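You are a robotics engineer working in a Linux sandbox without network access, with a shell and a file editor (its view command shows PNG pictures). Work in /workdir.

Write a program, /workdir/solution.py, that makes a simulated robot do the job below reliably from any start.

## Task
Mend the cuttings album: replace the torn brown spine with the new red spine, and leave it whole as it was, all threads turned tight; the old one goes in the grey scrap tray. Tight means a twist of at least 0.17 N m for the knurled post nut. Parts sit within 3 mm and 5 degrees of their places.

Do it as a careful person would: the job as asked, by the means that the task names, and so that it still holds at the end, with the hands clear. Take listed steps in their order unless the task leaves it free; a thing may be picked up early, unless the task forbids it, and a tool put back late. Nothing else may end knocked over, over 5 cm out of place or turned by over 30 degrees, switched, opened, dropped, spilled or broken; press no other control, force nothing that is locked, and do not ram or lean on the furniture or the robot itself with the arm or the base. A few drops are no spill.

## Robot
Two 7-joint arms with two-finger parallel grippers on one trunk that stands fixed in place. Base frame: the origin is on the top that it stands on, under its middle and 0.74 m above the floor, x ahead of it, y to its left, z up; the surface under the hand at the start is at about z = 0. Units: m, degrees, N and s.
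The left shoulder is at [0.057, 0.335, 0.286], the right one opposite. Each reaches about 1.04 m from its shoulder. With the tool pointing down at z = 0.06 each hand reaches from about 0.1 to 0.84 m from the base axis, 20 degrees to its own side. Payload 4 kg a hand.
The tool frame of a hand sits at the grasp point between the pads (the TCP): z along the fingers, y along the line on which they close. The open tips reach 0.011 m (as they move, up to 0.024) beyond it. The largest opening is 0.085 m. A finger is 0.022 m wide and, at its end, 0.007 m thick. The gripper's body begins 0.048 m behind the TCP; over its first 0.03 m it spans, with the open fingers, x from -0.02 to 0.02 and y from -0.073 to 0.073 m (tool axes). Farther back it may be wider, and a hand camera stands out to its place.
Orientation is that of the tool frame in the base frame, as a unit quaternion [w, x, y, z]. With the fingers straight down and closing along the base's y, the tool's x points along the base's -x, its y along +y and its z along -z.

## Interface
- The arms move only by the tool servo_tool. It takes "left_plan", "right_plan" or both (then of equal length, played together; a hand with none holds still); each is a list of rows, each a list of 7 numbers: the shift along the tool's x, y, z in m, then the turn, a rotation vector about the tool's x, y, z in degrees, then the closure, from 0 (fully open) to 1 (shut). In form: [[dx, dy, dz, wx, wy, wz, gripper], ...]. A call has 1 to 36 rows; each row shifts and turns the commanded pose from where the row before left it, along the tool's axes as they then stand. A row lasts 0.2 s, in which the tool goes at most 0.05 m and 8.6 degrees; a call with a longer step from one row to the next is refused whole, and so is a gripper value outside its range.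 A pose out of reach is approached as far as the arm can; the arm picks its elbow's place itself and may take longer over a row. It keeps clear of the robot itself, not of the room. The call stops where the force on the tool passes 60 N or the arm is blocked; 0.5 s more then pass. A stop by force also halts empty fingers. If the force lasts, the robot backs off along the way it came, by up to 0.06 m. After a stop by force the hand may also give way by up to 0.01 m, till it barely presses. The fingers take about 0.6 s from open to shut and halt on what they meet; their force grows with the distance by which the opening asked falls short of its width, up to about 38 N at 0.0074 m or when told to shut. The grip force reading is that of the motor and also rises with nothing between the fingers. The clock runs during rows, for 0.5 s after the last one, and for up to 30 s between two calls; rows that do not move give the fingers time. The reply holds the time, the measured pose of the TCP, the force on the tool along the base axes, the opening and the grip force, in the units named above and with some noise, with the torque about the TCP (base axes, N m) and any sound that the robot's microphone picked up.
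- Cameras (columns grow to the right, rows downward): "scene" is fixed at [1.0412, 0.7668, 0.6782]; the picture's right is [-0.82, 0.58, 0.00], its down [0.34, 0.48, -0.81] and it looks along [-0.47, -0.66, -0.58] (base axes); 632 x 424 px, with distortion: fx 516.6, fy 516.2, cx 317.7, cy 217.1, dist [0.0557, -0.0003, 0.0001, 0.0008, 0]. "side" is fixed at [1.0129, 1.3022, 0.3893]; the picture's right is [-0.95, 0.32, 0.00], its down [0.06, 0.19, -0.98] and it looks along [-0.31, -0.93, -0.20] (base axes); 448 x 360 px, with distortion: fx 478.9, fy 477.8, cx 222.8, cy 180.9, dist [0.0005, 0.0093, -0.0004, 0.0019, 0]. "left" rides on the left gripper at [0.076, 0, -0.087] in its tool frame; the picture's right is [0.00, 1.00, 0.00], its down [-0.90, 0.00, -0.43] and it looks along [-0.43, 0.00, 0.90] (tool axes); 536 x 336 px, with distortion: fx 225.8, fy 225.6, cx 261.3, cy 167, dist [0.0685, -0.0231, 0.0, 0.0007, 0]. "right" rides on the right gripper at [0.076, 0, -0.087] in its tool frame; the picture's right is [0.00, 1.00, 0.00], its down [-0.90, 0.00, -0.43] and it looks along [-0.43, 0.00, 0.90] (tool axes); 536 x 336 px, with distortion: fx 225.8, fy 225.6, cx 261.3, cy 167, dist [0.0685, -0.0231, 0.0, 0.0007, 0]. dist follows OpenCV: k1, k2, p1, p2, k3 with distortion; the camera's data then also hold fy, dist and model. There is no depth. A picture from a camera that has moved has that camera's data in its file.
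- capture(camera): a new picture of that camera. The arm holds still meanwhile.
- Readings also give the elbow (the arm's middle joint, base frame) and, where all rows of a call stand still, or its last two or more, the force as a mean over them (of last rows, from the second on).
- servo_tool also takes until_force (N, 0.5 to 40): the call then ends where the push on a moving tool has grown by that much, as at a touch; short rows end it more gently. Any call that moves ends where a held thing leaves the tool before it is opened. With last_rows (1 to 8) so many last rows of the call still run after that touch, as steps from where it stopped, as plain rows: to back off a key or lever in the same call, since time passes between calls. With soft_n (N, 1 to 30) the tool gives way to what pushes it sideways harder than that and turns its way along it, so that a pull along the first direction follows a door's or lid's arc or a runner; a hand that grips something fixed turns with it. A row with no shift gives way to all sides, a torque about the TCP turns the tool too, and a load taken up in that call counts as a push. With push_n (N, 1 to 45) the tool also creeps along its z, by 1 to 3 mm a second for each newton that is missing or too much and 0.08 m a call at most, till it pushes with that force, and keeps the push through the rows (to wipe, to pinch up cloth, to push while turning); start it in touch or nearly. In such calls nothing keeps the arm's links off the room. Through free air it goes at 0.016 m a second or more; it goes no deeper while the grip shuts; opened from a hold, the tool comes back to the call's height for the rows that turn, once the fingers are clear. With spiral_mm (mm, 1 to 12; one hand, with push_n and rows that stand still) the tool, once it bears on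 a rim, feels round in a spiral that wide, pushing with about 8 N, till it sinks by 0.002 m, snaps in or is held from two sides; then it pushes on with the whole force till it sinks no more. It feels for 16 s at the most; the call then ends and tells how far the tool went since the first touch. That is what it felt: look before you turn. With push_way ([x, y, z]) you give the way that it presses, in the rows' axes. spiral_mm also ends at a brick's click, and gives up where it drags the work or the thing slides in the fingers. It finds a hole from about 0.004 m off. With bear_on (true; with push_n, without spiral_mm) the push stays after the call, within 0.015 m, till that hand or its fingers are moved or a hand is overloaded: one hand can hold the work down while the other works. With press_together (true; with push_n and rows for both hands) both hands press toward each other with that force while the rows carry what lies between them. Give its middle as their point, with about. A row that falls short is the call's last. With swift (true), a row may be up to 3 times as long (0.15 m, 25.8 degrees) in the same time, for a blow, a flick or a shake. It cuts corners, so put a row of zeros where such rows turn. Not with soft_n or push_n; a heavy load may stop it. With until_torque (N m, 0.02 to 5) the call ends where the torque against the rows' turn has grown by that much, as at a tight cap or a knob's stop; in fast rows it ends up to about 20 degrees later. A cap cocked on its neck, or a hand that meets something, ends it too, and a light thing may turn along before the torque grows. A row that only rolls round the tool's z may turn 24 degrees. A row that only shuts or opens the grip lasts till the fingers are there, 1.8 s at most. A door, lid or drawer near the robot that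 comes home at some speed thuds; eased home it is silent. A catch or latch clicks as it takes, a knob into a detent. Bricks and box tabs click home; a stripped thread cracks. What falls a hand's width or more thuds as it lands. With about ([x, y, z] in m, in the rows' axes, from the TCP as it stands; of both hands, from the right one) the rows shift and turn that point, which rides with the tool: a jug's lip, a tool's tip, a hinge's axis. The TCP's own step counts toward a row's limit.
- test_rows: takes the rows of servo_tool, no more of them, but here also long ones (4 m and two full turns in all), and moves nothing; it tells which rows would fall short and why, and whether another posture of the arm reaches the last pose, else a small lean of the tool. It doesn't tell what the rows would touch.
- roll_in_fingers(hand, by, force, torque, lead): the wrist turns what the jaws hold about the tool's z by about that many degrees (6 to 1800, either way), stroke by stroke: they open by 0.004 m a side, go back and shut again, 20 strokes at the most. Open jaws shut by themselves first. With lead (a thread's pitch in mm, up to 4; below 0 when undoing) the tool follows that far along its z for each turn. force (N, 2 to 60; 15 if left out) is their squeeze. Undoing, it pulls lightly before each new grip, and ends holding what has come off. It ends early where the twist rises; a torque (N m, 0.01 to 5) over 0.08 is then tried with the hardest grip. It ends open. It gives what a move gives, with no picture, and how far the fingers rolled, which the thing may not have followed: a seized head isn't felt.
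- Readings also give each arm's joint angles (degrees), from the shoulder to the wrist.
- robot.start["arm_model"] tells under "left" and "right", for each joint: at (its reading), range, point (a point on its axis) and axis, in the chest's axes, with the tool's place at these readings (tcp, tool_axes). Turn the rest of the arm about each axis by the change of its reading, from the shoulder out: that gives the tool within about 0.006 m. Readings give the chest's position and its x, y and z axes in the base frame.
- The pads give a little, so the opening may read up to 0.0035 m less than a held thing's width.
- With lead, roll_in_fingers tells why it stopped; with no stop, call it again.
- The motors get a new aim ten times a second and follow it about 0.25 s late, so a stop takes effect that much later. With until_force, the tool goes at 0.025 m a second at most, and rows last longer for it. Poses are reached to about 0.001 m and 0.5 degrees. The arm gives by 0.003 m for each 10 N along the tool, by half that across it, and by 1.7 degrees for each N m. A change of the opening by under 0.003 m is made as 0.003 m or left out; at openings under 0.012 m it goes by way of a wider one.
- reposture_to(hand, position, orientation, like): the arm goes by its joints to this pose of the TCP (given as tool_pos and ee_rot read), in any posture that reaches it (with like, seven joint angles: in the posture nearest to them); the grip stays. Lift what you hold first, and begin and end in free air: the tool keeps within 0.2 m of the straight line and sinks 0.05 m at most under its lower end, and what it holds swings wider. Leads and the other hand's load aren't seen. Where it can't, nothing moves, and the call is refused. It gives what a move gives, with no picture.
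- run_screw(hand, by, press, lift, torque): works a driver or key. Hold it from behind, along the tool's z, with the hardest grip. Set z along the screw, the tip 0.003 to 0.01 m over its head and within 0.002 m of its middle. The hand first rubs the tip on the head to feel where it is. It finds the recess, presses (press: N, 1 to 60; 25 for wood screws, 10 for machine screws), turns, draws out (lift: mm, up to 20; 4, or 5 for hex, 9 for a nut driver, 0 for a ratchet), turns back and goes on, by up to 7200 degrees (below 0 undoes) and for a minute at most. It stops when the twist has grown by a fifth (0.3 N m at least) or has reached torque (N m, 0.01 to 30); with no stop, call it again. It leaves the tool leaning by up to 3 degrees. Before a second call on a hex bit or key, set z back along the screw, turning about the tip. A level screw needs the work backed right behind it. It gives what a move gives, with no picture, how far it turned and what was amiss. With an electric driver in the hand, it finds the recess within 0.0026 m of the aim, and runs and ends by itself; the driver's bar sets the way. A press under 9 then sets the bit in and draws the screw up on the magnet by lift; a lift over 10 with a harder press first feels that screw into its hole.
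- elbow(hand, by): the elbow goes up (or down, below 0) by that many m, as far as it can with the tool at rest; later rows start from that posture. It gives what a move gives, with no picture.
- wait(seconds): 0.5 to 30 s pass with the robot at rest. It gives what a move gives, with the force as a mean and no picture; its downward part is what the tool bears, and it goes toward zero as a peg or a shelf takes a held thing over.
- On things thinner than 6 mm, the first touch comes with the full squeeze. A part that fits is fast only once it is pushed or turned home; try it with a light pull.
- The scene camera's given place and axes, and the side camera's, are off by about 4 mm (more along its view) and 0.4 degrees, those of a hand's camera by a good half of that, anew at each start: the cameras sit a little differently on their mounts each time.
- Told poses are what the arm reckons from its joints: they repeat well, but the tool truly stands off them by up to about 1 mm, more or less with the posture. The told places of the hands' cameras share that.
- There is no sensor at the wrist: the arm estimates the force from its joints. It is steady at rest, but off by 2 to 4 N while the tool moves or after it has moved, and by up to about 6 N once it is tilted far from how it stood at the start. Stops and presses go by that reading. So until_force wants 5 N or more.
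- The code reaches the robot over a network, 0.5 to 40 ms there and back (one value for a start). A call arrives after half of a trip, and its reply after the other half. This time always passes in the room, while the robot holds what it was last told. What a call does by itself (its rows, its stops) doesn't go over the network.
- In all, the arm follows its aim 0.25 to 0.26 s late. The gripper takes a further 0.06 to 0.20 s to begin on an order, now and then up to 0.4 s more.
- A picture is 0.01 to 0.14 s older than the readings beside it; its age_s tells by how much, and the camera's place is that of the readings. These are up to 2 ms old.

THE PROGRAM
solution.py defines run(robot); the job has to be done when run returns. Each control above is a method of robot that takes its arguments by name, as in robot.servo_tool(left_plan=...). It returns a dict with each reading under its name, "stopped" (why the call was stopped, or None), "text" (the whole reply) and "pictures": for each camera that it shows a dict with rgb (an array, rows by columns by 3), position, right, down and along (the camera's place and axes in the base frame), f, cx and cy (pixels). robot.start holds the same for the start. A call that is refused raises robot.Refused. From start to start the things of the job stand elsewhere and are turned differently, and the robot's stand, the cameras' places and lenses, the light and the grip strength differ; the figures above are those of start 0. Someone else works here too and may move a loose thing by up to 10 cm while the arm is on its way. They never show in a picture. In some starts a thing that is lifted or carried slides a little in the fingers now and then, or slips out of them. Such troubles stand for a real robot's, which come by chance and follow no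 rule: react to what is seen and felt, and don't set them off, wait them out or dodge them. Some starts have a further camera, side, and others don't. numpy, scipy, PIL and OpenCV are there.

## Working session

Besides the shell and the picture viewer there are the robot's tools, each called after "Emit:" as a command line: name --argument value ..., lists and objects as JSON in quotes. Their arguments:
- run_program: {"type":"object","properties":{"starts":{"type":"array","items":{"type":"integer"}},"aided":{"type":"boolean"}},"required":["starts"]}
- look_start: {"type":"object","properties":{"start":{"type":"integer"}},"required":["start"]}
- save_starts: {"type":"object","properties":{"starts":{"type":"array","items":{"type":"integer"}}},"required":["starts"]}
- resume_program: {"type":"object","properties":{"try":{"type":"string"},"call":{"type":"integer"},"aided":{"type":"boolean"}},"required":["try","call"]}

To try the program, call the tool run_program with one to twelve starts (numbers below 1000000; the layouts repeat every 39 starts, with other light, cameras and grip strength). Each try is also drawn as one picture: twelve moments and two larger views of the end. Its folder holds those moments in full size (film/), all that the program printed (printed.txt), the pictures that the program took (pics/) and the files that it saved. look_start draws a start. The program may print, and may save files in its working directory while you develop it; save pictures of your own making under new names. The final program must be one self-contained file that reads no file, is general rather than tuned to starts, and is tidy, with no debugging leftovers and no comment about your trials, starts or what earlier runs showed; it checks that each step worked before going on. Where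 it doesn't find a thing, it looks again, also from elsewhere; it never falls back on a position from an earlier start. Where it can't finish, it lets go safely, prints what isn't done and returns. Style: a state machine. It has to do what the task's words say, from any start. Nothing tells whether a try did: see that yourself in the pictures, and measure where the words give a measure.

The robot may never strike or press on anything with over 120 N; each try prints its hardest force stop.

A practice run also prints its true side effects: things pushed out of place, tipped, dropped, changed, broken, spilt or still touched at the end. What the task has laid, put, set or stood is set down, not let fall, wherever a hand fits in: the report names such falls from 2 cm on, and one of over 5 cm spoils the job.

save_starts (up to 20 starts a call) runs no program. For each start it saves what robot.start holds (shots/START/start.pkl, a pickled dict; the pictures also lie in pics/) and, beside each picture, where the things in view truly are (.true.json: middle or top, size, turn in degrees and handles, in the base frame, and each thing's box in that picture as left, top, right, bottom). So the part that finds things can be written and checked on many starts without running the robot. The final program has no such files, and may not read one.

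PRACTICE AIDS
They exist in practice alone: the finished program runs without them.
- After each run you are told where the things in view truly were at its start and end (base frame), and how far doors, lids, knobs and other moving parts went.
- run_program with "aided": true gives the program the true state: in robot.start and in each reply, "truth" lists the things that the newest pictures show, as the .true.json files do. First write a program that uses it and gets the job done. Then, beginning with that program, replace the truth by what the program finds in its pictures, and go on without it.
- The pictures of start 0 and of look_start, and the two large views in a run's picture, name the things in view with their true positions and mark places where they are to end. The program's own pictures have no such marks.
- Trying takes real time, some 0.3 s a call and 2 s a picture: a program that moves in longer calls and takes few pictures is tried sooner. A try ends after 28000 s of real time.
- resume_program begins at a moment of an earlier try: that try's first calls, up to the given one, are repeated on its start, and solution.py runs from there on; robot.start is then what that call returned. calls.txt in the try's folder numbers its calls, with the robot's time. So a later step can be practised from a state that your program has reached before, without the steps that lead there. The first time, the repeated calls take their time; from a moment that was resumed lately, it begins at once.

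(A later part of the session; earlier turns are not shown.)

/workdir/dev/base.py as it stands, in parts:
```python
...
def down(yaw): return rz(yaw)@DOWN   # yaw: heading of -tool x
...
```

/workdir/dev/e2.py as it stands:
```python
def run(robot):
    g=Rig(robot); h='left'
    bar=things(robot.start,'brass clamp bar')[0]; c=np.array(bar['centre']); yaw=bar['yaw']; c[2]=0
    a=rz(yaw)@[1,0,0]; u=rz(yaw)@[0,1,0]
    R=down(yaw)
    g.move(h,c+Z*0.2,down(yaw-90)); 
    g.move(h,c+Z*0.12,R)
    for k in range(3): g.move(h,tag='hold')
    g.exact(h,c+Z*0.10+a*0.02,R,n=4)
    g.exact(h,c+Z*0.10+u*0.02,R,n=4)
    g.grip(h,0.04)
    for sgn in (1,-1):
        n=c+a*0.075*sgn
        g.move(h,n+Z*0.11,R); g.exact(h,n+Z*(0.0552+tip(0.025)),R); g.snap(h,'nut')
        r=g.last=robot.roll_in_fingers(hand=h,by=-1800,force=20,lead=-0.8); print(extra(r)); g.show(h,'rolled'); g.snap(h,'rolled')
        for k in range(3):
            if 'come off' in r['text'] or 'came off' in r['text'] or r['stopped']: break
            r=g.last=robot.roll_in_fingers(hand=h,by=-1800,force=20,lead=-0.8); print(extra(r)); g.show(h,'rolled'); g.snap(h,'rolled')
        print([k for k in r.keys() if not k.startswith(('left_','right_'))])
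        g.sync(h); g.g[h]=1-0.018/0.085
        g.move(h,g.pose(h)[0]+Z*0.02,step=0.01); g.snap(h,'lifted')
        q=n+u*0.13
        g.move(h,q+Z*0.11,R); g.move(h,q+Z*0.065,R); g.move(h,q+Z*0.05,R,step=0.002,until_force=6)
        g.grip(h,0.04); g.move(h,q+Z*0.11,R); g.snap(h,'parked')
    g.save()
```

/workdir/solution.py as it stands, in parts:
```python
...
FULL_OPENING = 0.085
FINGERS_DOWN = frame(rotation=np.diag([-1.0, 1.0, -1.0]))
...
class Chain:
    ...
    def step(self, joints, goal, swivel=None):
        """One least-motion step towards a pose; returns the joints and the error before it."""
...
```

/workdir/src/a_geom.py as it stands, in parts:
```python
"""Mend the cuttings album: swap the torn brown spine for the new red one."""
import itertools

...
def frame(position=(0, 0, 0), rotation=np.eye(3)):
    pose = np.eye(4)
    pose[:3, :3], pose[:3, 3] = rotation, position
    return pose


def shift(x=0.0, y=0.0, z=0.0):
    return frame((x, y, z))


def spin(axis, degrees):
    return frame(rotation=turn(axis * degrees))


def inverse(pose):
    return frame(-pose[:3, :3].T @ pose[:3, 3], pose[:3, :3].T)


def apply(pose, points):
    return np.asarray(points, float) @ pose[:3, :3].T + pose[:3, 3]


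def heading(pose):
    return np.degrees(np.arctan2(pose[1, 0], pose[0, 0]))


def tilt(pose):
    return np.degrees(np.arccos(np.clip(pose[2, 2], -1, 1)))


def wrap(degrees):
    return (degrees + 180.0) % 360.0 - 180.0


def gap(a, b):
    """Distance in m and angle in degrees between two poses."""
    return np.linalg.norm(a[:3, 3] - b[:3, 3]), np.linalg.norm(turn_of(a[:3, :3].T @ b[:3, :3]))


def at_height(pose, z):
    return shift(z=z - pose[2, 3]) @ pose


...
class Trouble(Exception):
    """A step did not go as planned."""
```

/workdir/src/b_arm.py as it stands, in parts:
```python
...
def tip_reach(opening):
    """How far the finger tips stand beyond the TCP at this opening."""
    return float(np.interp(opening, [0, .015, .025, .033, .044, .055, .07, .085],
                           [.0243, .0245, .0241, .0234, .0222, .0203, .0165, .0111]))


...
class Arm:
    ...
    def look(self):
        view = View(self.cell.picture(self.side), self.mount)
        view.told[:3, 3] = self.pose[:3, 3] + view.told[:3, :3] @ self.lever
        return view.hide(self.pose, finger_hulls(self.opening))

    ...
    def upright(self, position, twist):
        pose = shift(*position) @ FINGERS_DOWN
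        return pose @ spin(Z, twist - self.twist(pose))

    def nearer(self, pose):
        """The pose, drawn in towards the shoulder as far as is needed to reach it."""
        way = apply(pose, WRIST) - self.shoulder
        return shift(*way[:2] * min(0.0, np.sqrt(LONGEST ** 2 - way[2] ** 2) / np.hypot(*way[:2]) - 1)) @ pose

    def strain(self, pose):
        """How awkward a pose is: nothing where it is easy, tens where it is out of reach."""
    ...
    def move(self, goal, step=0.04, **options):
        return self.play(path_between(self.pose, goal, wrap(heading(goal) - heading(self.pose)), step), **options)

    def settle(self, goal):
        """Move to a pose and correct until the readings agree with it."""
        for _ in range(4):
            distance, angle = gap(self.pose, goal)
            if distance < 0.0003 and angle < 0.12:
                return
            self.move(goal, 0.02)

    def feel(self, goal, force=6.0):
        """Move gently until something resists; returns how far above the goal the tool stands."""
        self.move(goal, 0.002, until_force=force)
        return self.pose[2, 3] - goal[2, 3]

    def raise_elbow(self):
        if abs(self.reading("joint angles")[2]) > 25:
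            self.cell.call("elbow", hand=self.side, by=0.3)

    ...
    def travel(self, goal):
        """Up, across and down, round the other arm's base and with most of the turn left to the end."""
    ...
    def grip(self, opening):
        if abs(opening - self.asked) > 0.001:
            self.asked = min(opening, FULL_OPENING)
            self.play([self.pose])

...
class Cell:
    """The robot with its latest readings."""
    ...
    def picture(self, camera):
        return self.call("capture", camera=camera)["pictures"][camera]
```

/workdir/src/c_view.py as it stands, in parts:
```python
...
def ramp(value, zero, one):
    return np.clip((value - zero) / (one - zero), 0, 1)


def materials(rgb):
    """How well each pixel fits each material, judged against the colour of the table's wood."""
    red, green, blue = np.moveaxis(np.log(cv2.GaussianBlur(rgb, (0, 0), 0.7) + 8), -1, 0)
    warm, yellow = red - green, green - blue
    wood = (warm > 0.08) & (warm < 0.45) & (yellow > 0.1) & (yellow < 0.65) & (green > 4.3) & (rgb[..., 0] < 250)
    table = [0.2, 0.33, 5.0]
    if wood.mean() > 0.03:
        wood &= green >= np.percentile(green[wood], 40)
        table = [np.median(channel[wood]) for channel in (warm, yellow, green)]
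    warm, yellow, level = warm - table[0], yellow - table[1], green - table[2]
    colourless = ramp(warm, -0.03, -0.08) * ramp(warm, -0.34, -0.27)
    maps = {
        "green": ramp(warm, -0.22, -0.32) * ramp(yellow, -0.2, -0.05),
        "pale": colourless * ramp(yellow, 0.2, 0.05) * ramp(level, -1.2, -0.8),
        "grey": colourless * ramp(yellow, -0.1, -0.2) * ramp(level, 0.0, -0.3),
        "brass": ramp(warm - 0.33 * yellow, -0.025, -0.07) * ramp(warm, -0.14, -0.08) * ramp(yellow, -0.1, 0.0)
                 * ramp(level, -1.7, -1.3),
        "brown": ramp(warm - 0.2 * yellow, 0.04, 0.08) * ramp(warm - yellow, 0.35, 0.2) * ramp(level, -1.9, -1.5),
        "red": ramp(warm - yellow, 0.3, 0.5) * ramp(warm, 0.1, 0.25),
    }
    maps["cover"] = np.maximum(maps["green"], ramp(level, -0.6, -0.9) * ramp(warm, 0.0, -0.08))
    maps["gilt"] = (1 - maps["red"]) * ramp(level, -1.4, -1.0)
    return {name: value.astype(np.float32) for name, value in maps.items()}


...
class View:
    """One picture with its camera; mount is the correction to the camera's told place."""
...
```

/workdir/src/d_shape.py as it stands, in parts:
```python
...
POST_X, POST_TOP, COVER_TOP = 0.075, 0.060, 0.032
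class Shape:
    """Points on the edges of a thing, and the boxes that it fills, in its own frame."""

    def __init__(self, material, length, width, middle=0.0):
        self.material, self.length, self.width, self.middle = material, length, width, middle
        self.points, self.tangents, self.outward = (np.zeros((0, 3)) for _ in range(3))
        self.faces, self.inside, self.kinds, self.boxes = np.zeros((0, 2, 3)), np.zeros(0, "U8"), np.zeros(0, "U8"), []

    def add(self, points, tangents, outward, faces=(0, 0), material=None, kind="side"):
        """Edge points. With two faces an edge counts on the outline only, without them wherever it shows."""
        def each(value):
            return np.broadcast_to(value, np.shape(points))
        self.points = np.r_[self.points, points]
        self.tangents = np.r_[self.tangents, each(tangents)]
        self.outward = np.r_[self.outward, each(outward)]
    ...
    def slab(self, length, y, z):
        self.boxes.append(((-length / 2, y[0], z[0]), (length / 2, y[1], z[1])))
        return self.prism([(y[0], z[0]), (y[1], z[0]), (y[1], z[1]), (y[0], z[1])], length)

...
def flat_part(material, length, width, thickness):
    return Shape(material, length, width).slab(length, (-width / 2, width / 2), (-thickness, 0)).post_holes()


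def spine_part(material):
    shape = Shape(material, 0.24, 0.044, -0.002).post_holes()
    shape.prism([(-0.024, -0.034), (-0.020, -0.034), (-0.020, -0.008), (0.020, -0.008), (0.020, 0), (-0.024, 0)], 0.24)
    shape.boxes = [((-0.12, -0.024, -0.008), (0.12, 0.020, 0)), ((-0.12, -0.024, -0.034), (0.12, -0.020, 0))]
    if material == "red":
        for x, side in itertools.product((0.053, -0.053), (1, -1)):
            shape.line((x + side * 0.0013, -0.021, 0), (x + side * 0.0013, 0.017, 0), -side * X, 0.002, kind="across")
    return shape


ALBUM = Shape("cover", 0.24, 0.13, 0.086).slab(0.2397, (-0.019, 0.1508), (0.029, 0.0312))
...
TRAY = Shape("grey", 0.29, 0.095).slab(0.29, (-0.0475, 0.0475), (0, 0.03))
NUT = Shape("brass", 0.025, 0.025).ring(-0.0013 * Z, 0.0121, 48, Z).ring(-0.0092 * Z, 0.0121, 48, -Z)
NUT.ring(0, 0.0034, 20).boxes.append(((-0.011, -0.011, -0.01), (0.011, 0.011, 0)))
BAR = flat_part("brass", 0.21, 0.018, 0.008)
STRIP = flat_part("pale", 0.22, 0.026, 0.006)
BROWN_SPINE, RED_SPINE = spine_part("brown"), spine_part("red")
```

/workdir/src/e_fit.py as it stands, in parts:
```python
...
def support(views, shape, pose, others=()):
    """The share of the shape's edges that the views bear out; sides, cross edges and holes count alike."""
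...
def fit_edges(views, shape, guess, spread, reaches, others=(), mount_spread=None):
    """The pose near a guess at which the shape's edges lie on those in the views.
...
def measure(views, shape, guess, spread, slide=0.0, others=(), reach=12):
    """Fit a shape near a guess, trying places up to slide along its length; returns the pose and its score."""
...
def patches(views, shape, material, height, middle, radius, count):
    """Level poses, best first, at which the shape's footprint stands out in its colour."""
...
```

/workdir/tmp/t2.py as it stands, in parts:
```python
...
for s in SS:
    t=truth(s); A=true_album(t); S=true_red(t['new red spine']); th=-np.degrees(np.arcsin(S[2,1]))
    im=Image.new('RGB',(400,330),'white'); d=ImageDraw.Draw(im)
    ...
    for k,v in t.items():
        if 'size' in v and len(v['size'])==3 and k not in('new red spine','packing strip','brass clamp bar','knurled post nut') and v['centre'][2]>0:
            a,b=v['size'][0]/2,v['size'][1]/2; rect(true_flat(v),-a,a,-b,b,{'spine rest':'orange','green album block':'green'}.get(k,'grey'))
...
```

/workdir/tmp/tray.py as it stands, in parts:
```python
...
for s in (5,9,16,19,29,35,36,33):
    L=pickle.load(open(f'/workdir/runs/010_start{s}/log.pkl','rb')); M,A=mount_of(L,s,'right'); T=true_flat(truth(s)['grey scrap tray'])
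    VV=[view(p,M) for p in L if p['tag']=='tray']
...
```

View /workdir/tmp/a.png

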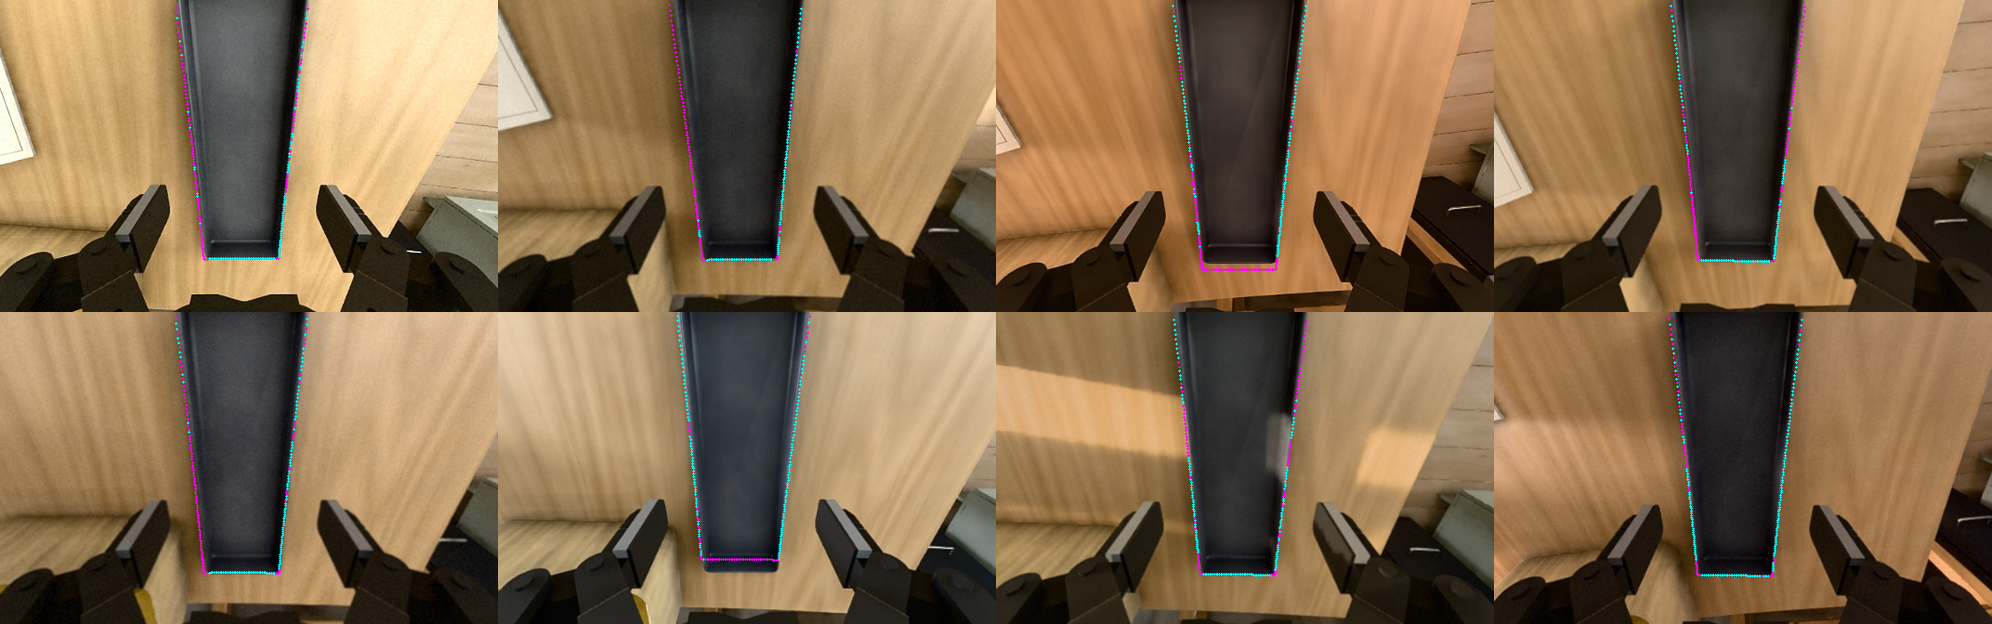

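```bash
cd /workdir; python3 - <<'E'
s=open('src/d_shape.py').read()
s=s.replace('''    def __init__(self, material, length, width, middle=0.0):
        self.material, self.length, self.width, self.middle = material, length, width, middle
''','''    def __init__(self, material, length, width, middle=0.0, thickness=0.0, height=None):
        self.material, self.length, self.width, self.middle = material, length, width, middle
        self.thickness, self.height = thickness, height or thickness
''')
s=s.replace("return Shape(material, length, width).slab(length,","return Shape(material, length, width, 0, thickness).slab(length,")
s=s.replace('Shape(material, 0.24, 0.044, -0.002)','Shape(material, 0.24, 0.044, -0.002, 0.008, 0.034)')
s=s.replace('Shape("brass", 0.025, 0.025)','Shape("brass", 0.025, 0.025, 0, 0.01)')
s=s.replace('''    """Points on the edges of a thing, and the boxes that it fills, in its own frame."""
''','''    """Points on the edges of a thing, and the boxes that it fills, in its own frame.

    x runs along the spine and y towards the album's fore-edge. The origin of a part is on its top face
    between the holes; that of the album and the tray is on the table.
    """
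''')
open('src/d_shape.py','w').write(s)
s=open('src/c_view.py').read()
s=s.replace('''    maps["gilt"] = (1 - maps["red"]) * ramp(level, -1.4, -1.0)
''','')
open('src/c_view.py','w').write(s)
E
cat > src/f_things.py <<'E'


# ---------------------------------------------------------------- things

GOOD_FIT = 0.6
SPINE_RESTS = [shift(0, 0.002, 0.041) @ spin(X, 8), shift(0, 0.011, 0.018) @ spin(X, -33)]


class Thing:
    """Something on the table. Its pose rides with its carrier: the album, an arm, or nothing.

    rests are the ways in which it may lie, seen from the middle of its footprint;
    seat and park are its place on the posts and its place while the album is apart.
    """

    def __init__(self, name, shape, rests=None, colour=None, top=None, seat=None, park=None):
        self.name, self.shape, self.seat, self.park = name, shape, seat, park
        self.rests = rests or [shift(z=shape.height)]
        self.colour, self.top = colour or shape.material, top or shape.height
        self.carrier, self.local, self.where = None, None, "unknown"

    @property
    def pose(self):
        return self.carrier.pose @ self.local if self.carrier else self.local

    def put(self, pose, carrier=None, where=None):
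        self.carrier, self.local = carrier, inverse(carrier.pose) @ pose if carrier else pose
        self.where = where or self.where

    def spread(self, along, across, up, lean, yaw):
        """The doubt about a pose, without the ways in which this thing cannot vary."""
        free = self.seat is not None
        return [along, across, up * free, lean * free, min(lean, 3) * free, yaw * (self.shape is not NUT)]


class Eyes:
    """Keeps track of where the things are."""

    def __init__(self, cell):
        self.cell, self.arm = cell, None
        self.album = Thing("album", ALBUM, [shift(y=-ALBUM.middle)], "green", COVER_TOP)
        self.tray = Thing("scrap tray", TRAY, [shift()], top=0.02)
        self.nuts = [Thing("post nut", NUT, seat=shift(side * POST_X, 0, 0.064), park=shift(side * 0.085, 0.096, 0.042))
                     for side in (1, -1)]
        self.bar = Thing("clamp bar", BAR, seat=shift(z=0.054), park=shift(0, 0.131, 0.040))
        self.strip = Thing("packing strip", STRIP, seat=shift(z=0.046), park=shift(0, 0.062, 0.038))
        # A spine is parked the wrong way round, its flange on the tops of the posts and its wall on the cover.
        perch = shift(0.02, 0, POST_TOP) @ spin(Z, 180) @ spin(X, 4) @ shift(0, -0.007, 0.008)
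        self.old, self.new = (Thing(name, shape, SPINE_RESTS, top=0.028, seat=shift(z=0.040), park=perch)
                              for name, shape in (("brown spine", BROWN_SPINE), ("red spine", RED_SPINE)))
        self.parts = [*self.nuts, self.bar, self.strip, self.old, self.new]
        for part in self.parts[:-1]:
            part.carrier, part.local, part.where = self.album, part.seat, "seat"

    def use(self, arm):
        """Let one arm work, with the other out of its way."""
        if arm is not self.arm:
            next(other for other in self.cell.arms if other is not arm).park()
            self.arm = arm

    def others(self, thing):
        return [(part.shape, part.pose) for part in self.parts if part is not thing and part.where not in ("unknown", "lost")]

    def fit(self, thing, views, guess, spread, slide=0.0, reach=12):
        return measure(views, thing.shape, guess, thing.spread(*spread), slide * (thing.shape is not NUT),
                       self.others(thing), reach)

    def track(self, thing, views):
        """Measure a lying thing where it is thought to be; returns whether it is there."""
        doubt = (0.003, 0.003, 0.002, 3, 1.5)
        pose, score = self.fit(thing, views, thing.pose, doubt, 0.008 * (thing is not self.album), 9)
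        if score >= GOOD_FIT:
            thing.put(pose, thing.carrier)
        return score >= GOOD_FIT

    def track_held(self, part, view):
        """Measure how a part sits in the fingers."""
        doubt = (0.004, 0.001, 0.003, 6 if part.shape.height > 0.02 else 3, 0.7)
        guesses = [part.pose]
        if part is self.new and tilt(part.pose) < 10:
            guesses.append(part.pose @ shift(y=2 * part.shape.middle) @ spin(Z, 180))
        pose, score = max((self.fit(part, [view], guess, doubt, 0.012, 9) for guess in guesses), key=lambda fit: fit[1])
        if score >= GOOD_FIT:
            part.put(pose, part.carrier)
        return score >= GOOD_FIT

    def identify(self, thing, views, place):
        """Find a thing in close views of a place, however it lies; returns whether it is there."""
        near_album = np.linalg.norm(place[:2, 3] - apply(self.album.pose, 0.066 * Y)[:2]) < 0.25
        fits = [(None, 0.0)]
        for floor in (0.0, COVER_TOP) if near_album and thing.seat is not None else (0.0,):
            for spot in patches(views, thing.shape, thing.colour, floor + thing.top, place[:2, 3], 0.16, 2):
                away = wrap(heading(place) - heading(spot))
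                turns = [away] if thing.shape is NUT else [0, 180] if len(thing.rests) > 1 else [180 * round(away / 180)]
                fits += [self.fit(thing, views, at_height(spot, floor) @ spin(Z, yaw) @ rest, (0.01, 0.008, 0.008, 12, 4), 0.024)
                         for yaw, rest in itertools.product(turns, thing.rests)]
        pose, score = max(fits, key=lambda fit: fit[1])
        if score >= GOOD_FIT:
            thing.put(pose, self.album if self.lies_on_album(thing, pose) else None, "loose")
        return score >= GOOD_FIT

    def lies_on_album(self, thing, pose):
        x, y, z = apply(inverse(self.album.pose), pose[:3, 3])
        return thing.seat is not None and abs(x) < 0.12 and -0.02 < y < 0.15 and z > COVER_TOP

    def examine(self, thing, place, heights=(0.20, 0.14)):
        """Look at a place across and then along the thing; returns whether the thing is there."""
        middle = shift(*place[:2, 3]) @ spin(Z, heading(place)) @ shift(y=thing.shape.middle)

        def viewpoint(arm, height, yaws):
            poses = [at_height(middle, height) @ spin(Z, yaw) @ FINGERS_DOWN @ shift(x) for yaw in yaws for x in (0.01, -0.03)]
            return min(poses, key=lambda pose: arm.strain(arm.nearer(pose)))

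        self.use(min(self.cell.arms, key=lambda arm: arm.strain(viewpoint(arm, 0.06, (0, 180))) + (arm is not self.arm)))
        self.arm.grip(FULL_OPENING)
        views = []
        for height, yaws in zip(heights, ((90, -90), (0, 180))):
            self.arm.travel(self.arm.nearer(viewpoint(self.arm, height, yaws)))
            views.append(self.arm.look())
        return self.identify(thing, views, middle)

    def overview(self):
        """Pictures of the whole table, from the fixed camera and from both hands held high."""
        return [View(self.cell.picture("scene")), *(arm.look() for arm in self.cell.arms)]

    def sightings(self, thing, views):
        """Places on the table that show the thing's colour and size, likeliest first."""
        spots = patches(views, thing.shape, thing.colour, thing.top, (0.3, 0), 0.85, 4)
        stands = [np.zeros(2), *(arm.shoulder[:2] for arm in self.cell.arms)]
        return [at_height(spot, 0) @ shift(y=-thing.shape.middle) for spot in spots
                if np.linalg.norm(spot[:2, 3] - stands, axis=1).min() > 0.1]

    def find(self, thing):
        """Look for a thing where it was last seen, then over the whole table."""
        place = thing.pose
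        for _ in range(3):
            if not self.examine(thing, place):
                break
            if gap(place, thing.pose)[0] < 0.05:
                return
            place = thing.pose
        for arm in self.cell.arms:
            arm.park()
        for spot in self.sightings(thing, self.overview()):
            if thing is self.album and abs(wrap(heading(spot) - heading(place))) > 90:
                spot = spot @ shift(y=2 * ALBUM.middle) @ spin(Z, 180)
            if self.examine(thing, spot, (HIGH, HIGH)) and self.examine(thing, thing.pose):
                return
        raise Trouble(f"the {thing.name} is nowhere to be seen")

    def calibrate(self, arm):
        """Measure the album, and with it how this arm's camera sits, from four sides."""
        self.use(arm)
        middle = apply(self.album.pose, ALBUM.middle * Y)
        views = []
        for twist, height in ((115, 0.18), (40, 0.125), (-35, 0.17), (-110, 0.12)):
            arm.travel(arm.nearer(arm.upright((*middle[:2], height), twist)))
            views.append(arm.look())
        fits = [(0.0, None, None)]
        for spot in patches(views, ALBUM, "green", COVER_TOP, middle, 0.16, 1):
            for yaw in (0, 180):
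                self.album.put(at_height(spot, 0) @ spin(Z, yaw) @ self.album.rests[0])
                for view in views:
                    view.mount = np.eye(4)
                self.album.put(fit_edges(views, ALBUM, self.album.pose, [0.01, 0.01, 0, 0, 0, 3], [12, 12, 8, 4, 3, 2, 2],
                                         self.others(self.album), [0.003, 0.003, 0.004, 0.3, 0.3, 0.3]))
                worst = min(support([view], ALBUM, self.album.pose, self.others(self.album)) for view in views)
                bar = self.fit(self.bar, views, self.bar.pose, (0.002, 0.002, 0.001, 0, 0.5), reach=6)[1]
                fits.append((min(worst, bar + 0.1), self.album.pose, views[0].mount))
        score, pose, mount = max(fits, key=lambda fit: fit[0])
        if score:
            self.album.put(pose)
        if score < GOOD_FIT:
            raise Trouble("the album does not show clearly")
        arm.mount = mount
E
cat > src/g_hands.py <<'E'


# ---------------------------------------------------------------- handling

CARRY = 0.066  # height of a carried part's lowest edge, just over the posts
NUT_START = 0.069  # height of a nut's top as it meets its thread


def grasp_of(part, flip=0, lean=0, along=0.0):
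    """The tool's pose in a part's frame: across its width, the tips just short of its underside.

    A spine that lies on its two long edges is too steep for the fingers to stand square to it.
    """
    shape = part.shape
    roll = np.clip(np.degrees(np.arcsin(-part.pose[2, 1])) - 15, 0, 20)
    depth = shape.thickness - 0.001 - 0.011 * np.sin(np.radians(abs(lean)))
    span = (shape.width + depth * np.sin(np.radians(roll))) / np.cos(np.radians(roll))
    return (shift(along, shape.middle + shape.width / 2) @ spin(X, roll) @ shift(0, -span / 2, -depth)
            @ spin(Y, lean) @ shift(z=tip_reach(span)) @ spin(Z, flip) @ FINGERS_DOWN)


def carried(part, pose):
    """The part's pose when it is carried level over this place."""
    return shift(*pose[:2, 3], CARRY + part.shape.height) @ spin(Z, heading(pose))


class Hands:
    """Picks parts up and lays them down."""

    def __init__(self, eyes):
        self.eyes, self.album, self.tried = eyes, eyes.album, collections.Counter()

    @property
    def arm(self):
        return self.eyes.arm

    def plan(self, part, goals, twist):
        """The arm and grasp that best suit taking a part to one of the goals, the first for choice."""
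        leans, alongs = ((0, 6, -6, 12, -12, 18, -18), (0, 0.02, -0.02, 0.04, -0.04))
        if part.shape.height < 0.02:
            leans, alongs = ((0,), (0,)) if part.shape is NUT else (leans[:3], alongs)
        options = []
        for arm, *choice in itertools.product(self.eyes.cell.arms, (0, 180), leans, alongs):
            grasp = grasp_of(part, *choice)
            ways = [sum(arm.strain(pose @ grasp) for pose in (goal, carried(part, goal))) + 6 * rank
                    for rank, goal in enumerate(goals)]
            cost = (min(ways) + sum(arm.strain(pose @ grasp) for pose in (part.pose, carried(part, part.pose)))
                    + abs(choice[1]) / 6 + abs(choice[2]) / 0.02 + (arm is not self.arm)
                    + abs(arm.twist(part.pose @ grasp) - twist) / 100 + 2 * self.tried[part, arm, *choice[:2]])
            options.append((cost, arm, choice))
        return min(options, key=lambda option: option[0])[1:]

    def approach(self, part, goals, twist=0):
        """Bring open fingers down round a part, after a look at it; returns the grasp."""
        if part.where in ("unknown", "lost"):
            self.eyes.find(part)
        for _ in range(4):
            arm, choice = self.plan(part, goals(), twist)
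            self.eyes.use(arm)
            expected = part.pose
            arm.travel(arm.nearer(shift(z=0.05) @ expected @ grasp_of(part, *choice)))
            views = [arm.look()]
            if part.carrier is self.album and not self.eyes.track(self.album, views):
                self.eyes.find(self.album)
            elif part.where != "seat" and not self.eyes.track(part, views):
                self.eyes.find(part)
            elif gap(expected, part.pose)[0] < 0.012:
                break
        else:
            raise Trouble(f"the {part.name} does not stay where it was seen")
        self.tried[part, arm, *choice[:2]] += 1
        grasp = grasp_of(part, *choice)
        tool = part.pose @ grasp
        arm.grip(part.shape.width + (0.015 if part.pose[2, 1] < -0.3 else 0.012))
        arm.settle(shift(z=0.018) @ tool)
        slack = 0.0035 if part.pose[2, 1] < -0.3 else 0.0015
        if arm.feel(tool) > slack and arm.feel(tool, 10) > slack:
            raise Trouble(f"the fingers do not get down round the {part.name}")
        return grasp

    def lift(self, part, grasp):
        """Squeeze a part and raise it to carrying height."""
        arm = self.arm
        part.put(at_height(arm.pose @ inverse(grasp), max(part.pose[2, 3], 0)), arm, "hand")
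        arm.load = part
        arm.grip(part.shape.width - 0.008)
        if arm.opening > part.shape.width * 1.15 + 0.001:
            raise Trouble(f"the fingers do not close on the {part.name}")
        goal = shift(z=max(0.0, CARRY + part.shape.height - part.pose[2, 3])) @ arm.pose
        if arm.feel(shift(z=min(0.0, POST_TOP + part.shape.thickness - CARRY - part.shape.height)) @ goal, 15) < -0.004:
            raise Trouble(f"the {part.name} does not come free")
        arm.move(arm.nearer(goal), 0.015)
        self.carry(carried(part, part.pose))
        self.eyes.track_held(part, arm.look())

    def pick(self, part, goals, twist=0):
        self.lift(part, self.approach(part, goals, twist))

    def tool_for(self, pose):
        """Where the tool has to be for the held part to be at this pose."""
        return pose @ inverse(self.arm.load.local)

    def carry(self, pose):
        self.arm.travel(self.arm.nearer(self.tool_for(pose)))

    def align(self, place, tolerance):
        """Hold the part at a place over the album, measuring both in the same picture."""
        arm, part = self.arm, self.arm.load
        for _ in range(5):
            self.carry(self.album.pose @ place)
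            arm.settle(self.tool_for(self.album.pose @ place))
            view = arm.look()
            self.eyes.track_held(part, view)
            if not self.eyes.track(self.album, [view]) and not self.eyes.identify(self.album, [view], self.album.pose @ shift(y=ALBUM.middle)):
                raise Trouble("the album is not where it was")
            ends = np.outer([1, -1], X * min(POST_X, part.shape.length / 2))
            if np.abs(apply(part.pose, ends) - apply(self.album.pose @ place, ends))[:, :2].max() < tolerance:
                return

    def lower(self, place, slack):
        """Lower the held part until it bears; returns whether that is within slack of the place."""
        goal = self.tool_for(shift(z=-0.003) @ place)
        return self.arm.feel(goal) < 0.003 + slack or self.arm.feel(goal, 11) < 0.003 + slack

    def release(self, pose, carrier, where):
        arm, part = self.arm, self.arm.load
        arm.load = None
        arm.grip(arm.opening + 0.012)
        part.put(pose, carrier, where)
        arm.move(arm.nearer(shift(z=max(0.05, 0.11 - arm.pose[2, 3])) @ arm.pose), 0.015)

    def park(self):
        """Lay the held part in its waiting place on the album."""
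        part = self.arm.load
        self.align(carried(part, part.park), 0.003)
        above = shift(z=0.008) @ self.album.pose @ part.park
        self.carry(above)
        if not self.lower(self.album.pose @ part.park, 0.005):
            raise Trouble(f"something is in the way of the {part.name}")
        self.release(self.album.pose @ part.park, self.album, "park")

    def thread(self, seat):
        """Lower the held part over the posts, down to its seat."""
        part = self.arm.load
        above = at_height(seat, POST_TOP + part.shape.thickness + 0.004)
        if part.shape.height > 0.02:
            self.align(carried(part, seat), 0.003)
        for x, y in ((0, 0), (0, 0), (1, 0), (-1, 0), (0, 1), (0, -1)):
            self.align(above, 0.0006)
            aside = shift(0.0012 * x, 0.0012 * y)
            self.arm.settle(self.tool_for(self.album.pose @ aside @ above))
            if self.lower(self.album.pose @ aside @ seat, 0.0025):
                return
            self.arm.feel(shift(z=above[2, 3] - part.pose[2, 3]) @ self.arm.pose, 15)
        raise Trouble(f"the {part.name} does not go over the posts")

    def take_off(self, part):
        """Move a part from the posts to its waiting place."""
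        if part.where == "park":
            return
        grasp = self.approach(part, lambda: [self.album.pose @ part.park], 90 * (part.shape is NUT))
        if part.shape is NUT and part.where == "seat":
            self.unscrew(part)
        self.lift(part, grasp)
        self.park()

    def put_on(self, part):
        """Move a flat part onto the posts."""
        self.pick(part, lambda: [self.album.pose @ part.seat])
        self.thread(part.seat)
        self.release(self.album.pose @ part.seat, self.album, "seat")

    def centre_on(self, nut):
        """Put the tool's axis back on a post between two runs of strokes."""
        self.arm.raise_elbow()
        pose = self.arm.pose
        self.arm.settle(shift(*nut.pose[:2, 3], pose[2, 3]) @ spin(Z, heading(pose) + 180) @ FINGERS_DOWN)

    def unscrew(self, nut):
        """Undo a nut until it hangs in the fingers."""
        arm = self.arm
        start = arm.pose
        for _ in range(6):
            _, stopped = arm.roll(-1800, force=25, lead=-1.0)
            if "come off" in stopped:
                nut.put(at_height(nut.pose, nut.pose[2, 3] + arm.pose[2, 3] - start[2, 3]), self.album, "loose")
                return
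            if "hold nothing" in stopped:
                nut.where = "lost"
                raise Trouble("there is no nut between the fingers")
            self.centre_on(nut)
        raise Trouble("a nut does not come off its post")

    def screw_on(self, nut):
        """Start a nut on its post and turn it tight."""
        if nut.where != "seat":
            self.pick(nut, lambda: [self.album.pose @ nut.seat], -90)
            self.thread(at_height(nut.seat, NUT_START))
            self.arm.load = None
            nut.put(self.album.pose @ nut.seat, self.album, "seat")
        else:
            self.approach(nut, lambda: [nut.pose], -90)
        for degrees in (300, 1800, 1800, 1800, 1800):
            _, stopped = self.arm.roll(degrees, force=15, lead=1.0, torque=0.35)
            if "hold nothing" in stopped:
                nut.where = "lost"
                raise Trouble("there is no nut between the fingers")
            if "rose to the torque" in stopped or "too hard" in stopped:
                break
            self.centre_on(nut)
        else:
            nut.where = "lost"
            raise Trouble("a nut does not catch its thread")
        self.arm.grip(0.04)
        self.arm.move(self.arm.nearer(shift(z=0.04) @ self.arm.pose), 0.015)
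        nut.where = "tight"

    def let_go(self):
        """After trouble: lay down what is held, open the fingers and lift the hand."""
        arm, part = self.arm, self.arm.load
        if arm.holding:
            try:
                arm.feel(shift(z=max(0.0, CARRY + part.shape.height - part.pose[2, 3])) @ arm.pose, 15)
                return self.park()
            except Trouble:
                if arm.holding:
                    arm.feel(shift(z=-part.pose[2, 3]) @ arm.pose)
        if part:
            self.release(part.pose, None, "lost")
        else:
            arm.move(arm.nearer(at_height(arm.pose, max(arm.pose[2, 3], 0.12))), 0.01)
E
cat > src/h_job.py <<'E'


# ---------------------------------------------------------------- the job

class State(enum.Enum):
    SURVEY = "finding the album, the new spine and the tray"
    UNDO_NUTS = "taking the post nuts off"
    LIFT_BAR = "taking the clamp bar off"
    LIFT_STRIP = "taking the packing strip off"
    SCRAP_OLD = "putting the brown spine in the tray"
    FIT_SPINE = "fitting the red spine"
    FIT_STRIP = "putting the packing strip back"
    FIT_BAR = "putting the clamp bar back"
    DO_UP_NUTS = "turning the post nuts tight"
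    INSPECT = "checking the finished album"
    RECOVER = "clearing the hand after trouble"
    GIVE_UP = "leaving the rest undone"
    DONE = "done"


class Job:
    """The state machine: each state does one step, checks it and names the next."""

    ATTEMPTS = 5

    def __init__(self, robot):
        self.cell = Cell(robot)
        self.eyes = Eyes(self.cell)
        self.hands = Hands(self.eyes)
        self.failed, self.failures = State.SURVEY, collections.Counter()

    def run(self):
        state = State.SURVEY
        while state is not State.DONE:
            try:
                state = getattr(self, state.name.lower())()
            except Trouble as trouble:
                print(f"Trouble while {state.value}: {trouble}.")
                if state is State.GIVE_UP:
                    return
                if state is not State.RECOVER:
                    self.failed = state
                self.failures[self.failed] += 1
                state = State.RECOVER if self.failures[self.failed] <= self.ATTEMPTS else State.GIVE_UP

    def survey(self):
        eyes = self.eyes
        if self.failures:
            for arm in self.cell.arms:
                arm.park()
        views = eyes.overview()
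        for thing in (eyes.album, eyes.new, eyes.tray):
            spots = eyes.sightings(thing, views)
            if not spots:
                raise Trouble(f"the {thing.name} is nowhere to be seen")
            thing.put(spots[0])
        for arm in self.cell.arms[::-1]:
            eyes.calibrate(arm)
        return State.UNDO_NUTS

    def undo_nuts(self):
        for nut in self.eyes.nuts:
            self.hands.take_off(nut)
        return State.LIFT_BAR

    def lift_bar(self):
        self.hands.take_off(self.eyes.bar)
        return State.LIFT_STRIP

    def lift_strip(self):
        self.hands.take_off(self.eyes.strip)
        return State.SCRAP_OLD

    def scrap_old(self):
        eyes, hands, old, tray = self.eyes, self.hands, self.eyes.old, self.eyes.tray

        def places():
            both = [tray.pose @ spin(Z, yaw) @ shift(0, -0.004, 0.038) for yaw in (0, 180)]
            return sorted(both, key=lambda place: abs(wrap(heading(place) - heading(old.pose))))

        eyes.find(tray)
        hands.pick(old, places)
        arm = hands.arm
        place = min(places(), key=lambda place: arm.strain(hands.tool_for(place)) + gap(place, old.pose)[1] / 60)
        place = inverse(tray.pose) @ place
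        beside = [carried(old, tray.pose @ place @ shift(y=y)) for y in (0.06, -0.06)]
        hands.carry(min(beside, key=lambda pose: arm.strain(hands.tool_for(pose))))
        view = arm.look()
        eyes.track_held(old, view)
        if not eyes.track(tray, [view]):
            raise Trouble("the tray is not where it was")
        hands.carry(carried(old, tray.pose @ place))
        hands.carry(shift(z=0.03) @ tray.pose @ place)
        if not hands.lower(tray.pose @ place, 0.008):
            raise Trouble("the brown spine does not go into the tray")
        hands.release(tray.pose @ place, None, "tray")
        return State.FIT_SPINE

    def fit_spine(self):
        hands, new, album = self.hands, self.eyes.new, self.eyes.album
        if new.where == "unknown":
            self.eyes.find(new)
        steep = new.pose[2, 1] < -0.35
        hands.pick(new, lambda: [album.pose @ place for place in ((new.park, new.seat) if steep else (new.seat, new.park))])
        straight, parked = (hands.arm.strain(hands.tool_for(carried(new, album.pose @ place))) for place in (new.seat, new.park))
        if parked < straight + 10 and (abs(new.local[2, 1]) > 0.1 or straight > parked + 10):
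            hands.park()
            hands.pick(new, lambda: [album.pose @ new.seat])
        hands.thread(new.seat @ spin(X, -1.5))
        hands.release(album.pose @ new.seat, album, "seat")
        return State.FIT_STRIP

    def fit_strip(self):
        self.hands.put_on(self.eyes.strip)
        return State.FIT_BAR

    def fit_bar(self):
        self.hands.put_on(self.eyes.bar)
        return State.DO_UP_NUTS

    def do_up_nuts(self):
        for nut in self.eyes.nuts:
            if nut.where != "tight":
                self.hands.screw_on(nut)
        return State.INSPECT

    def inspect(self):
        self.eyes.find(self.eyes.album)
        for arm in self.cell.arms:
            arm.park()
        print("The album is mended.")
        return State.DONE

    def recover(self):
        if self.hands.arm:
            self.hands.let_go()
        return self.failed

    def give_up(self):
        steps = list(State)
        print("Not done: " + "; ".join(step.value for step in steps[steps.index(self.failed):steps.index(State.RECOVER)]) + ".")
        self.recover()
        for arm in self.cell.arms:
            arm.park()
        return State.DONE


def run(robot):
    Job(robot).run()
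E
sed -i 's/^import itertools$/import collections\nimport enum\nimport itertools/' src/a_geom.py; python3 --version; cat src/*.py > tmp/all.py; python3 -m pyflakes tmp/all.py 2>&1 | head
```

```text
Python 3.13.15
python3.13: No module named pyflakes
```

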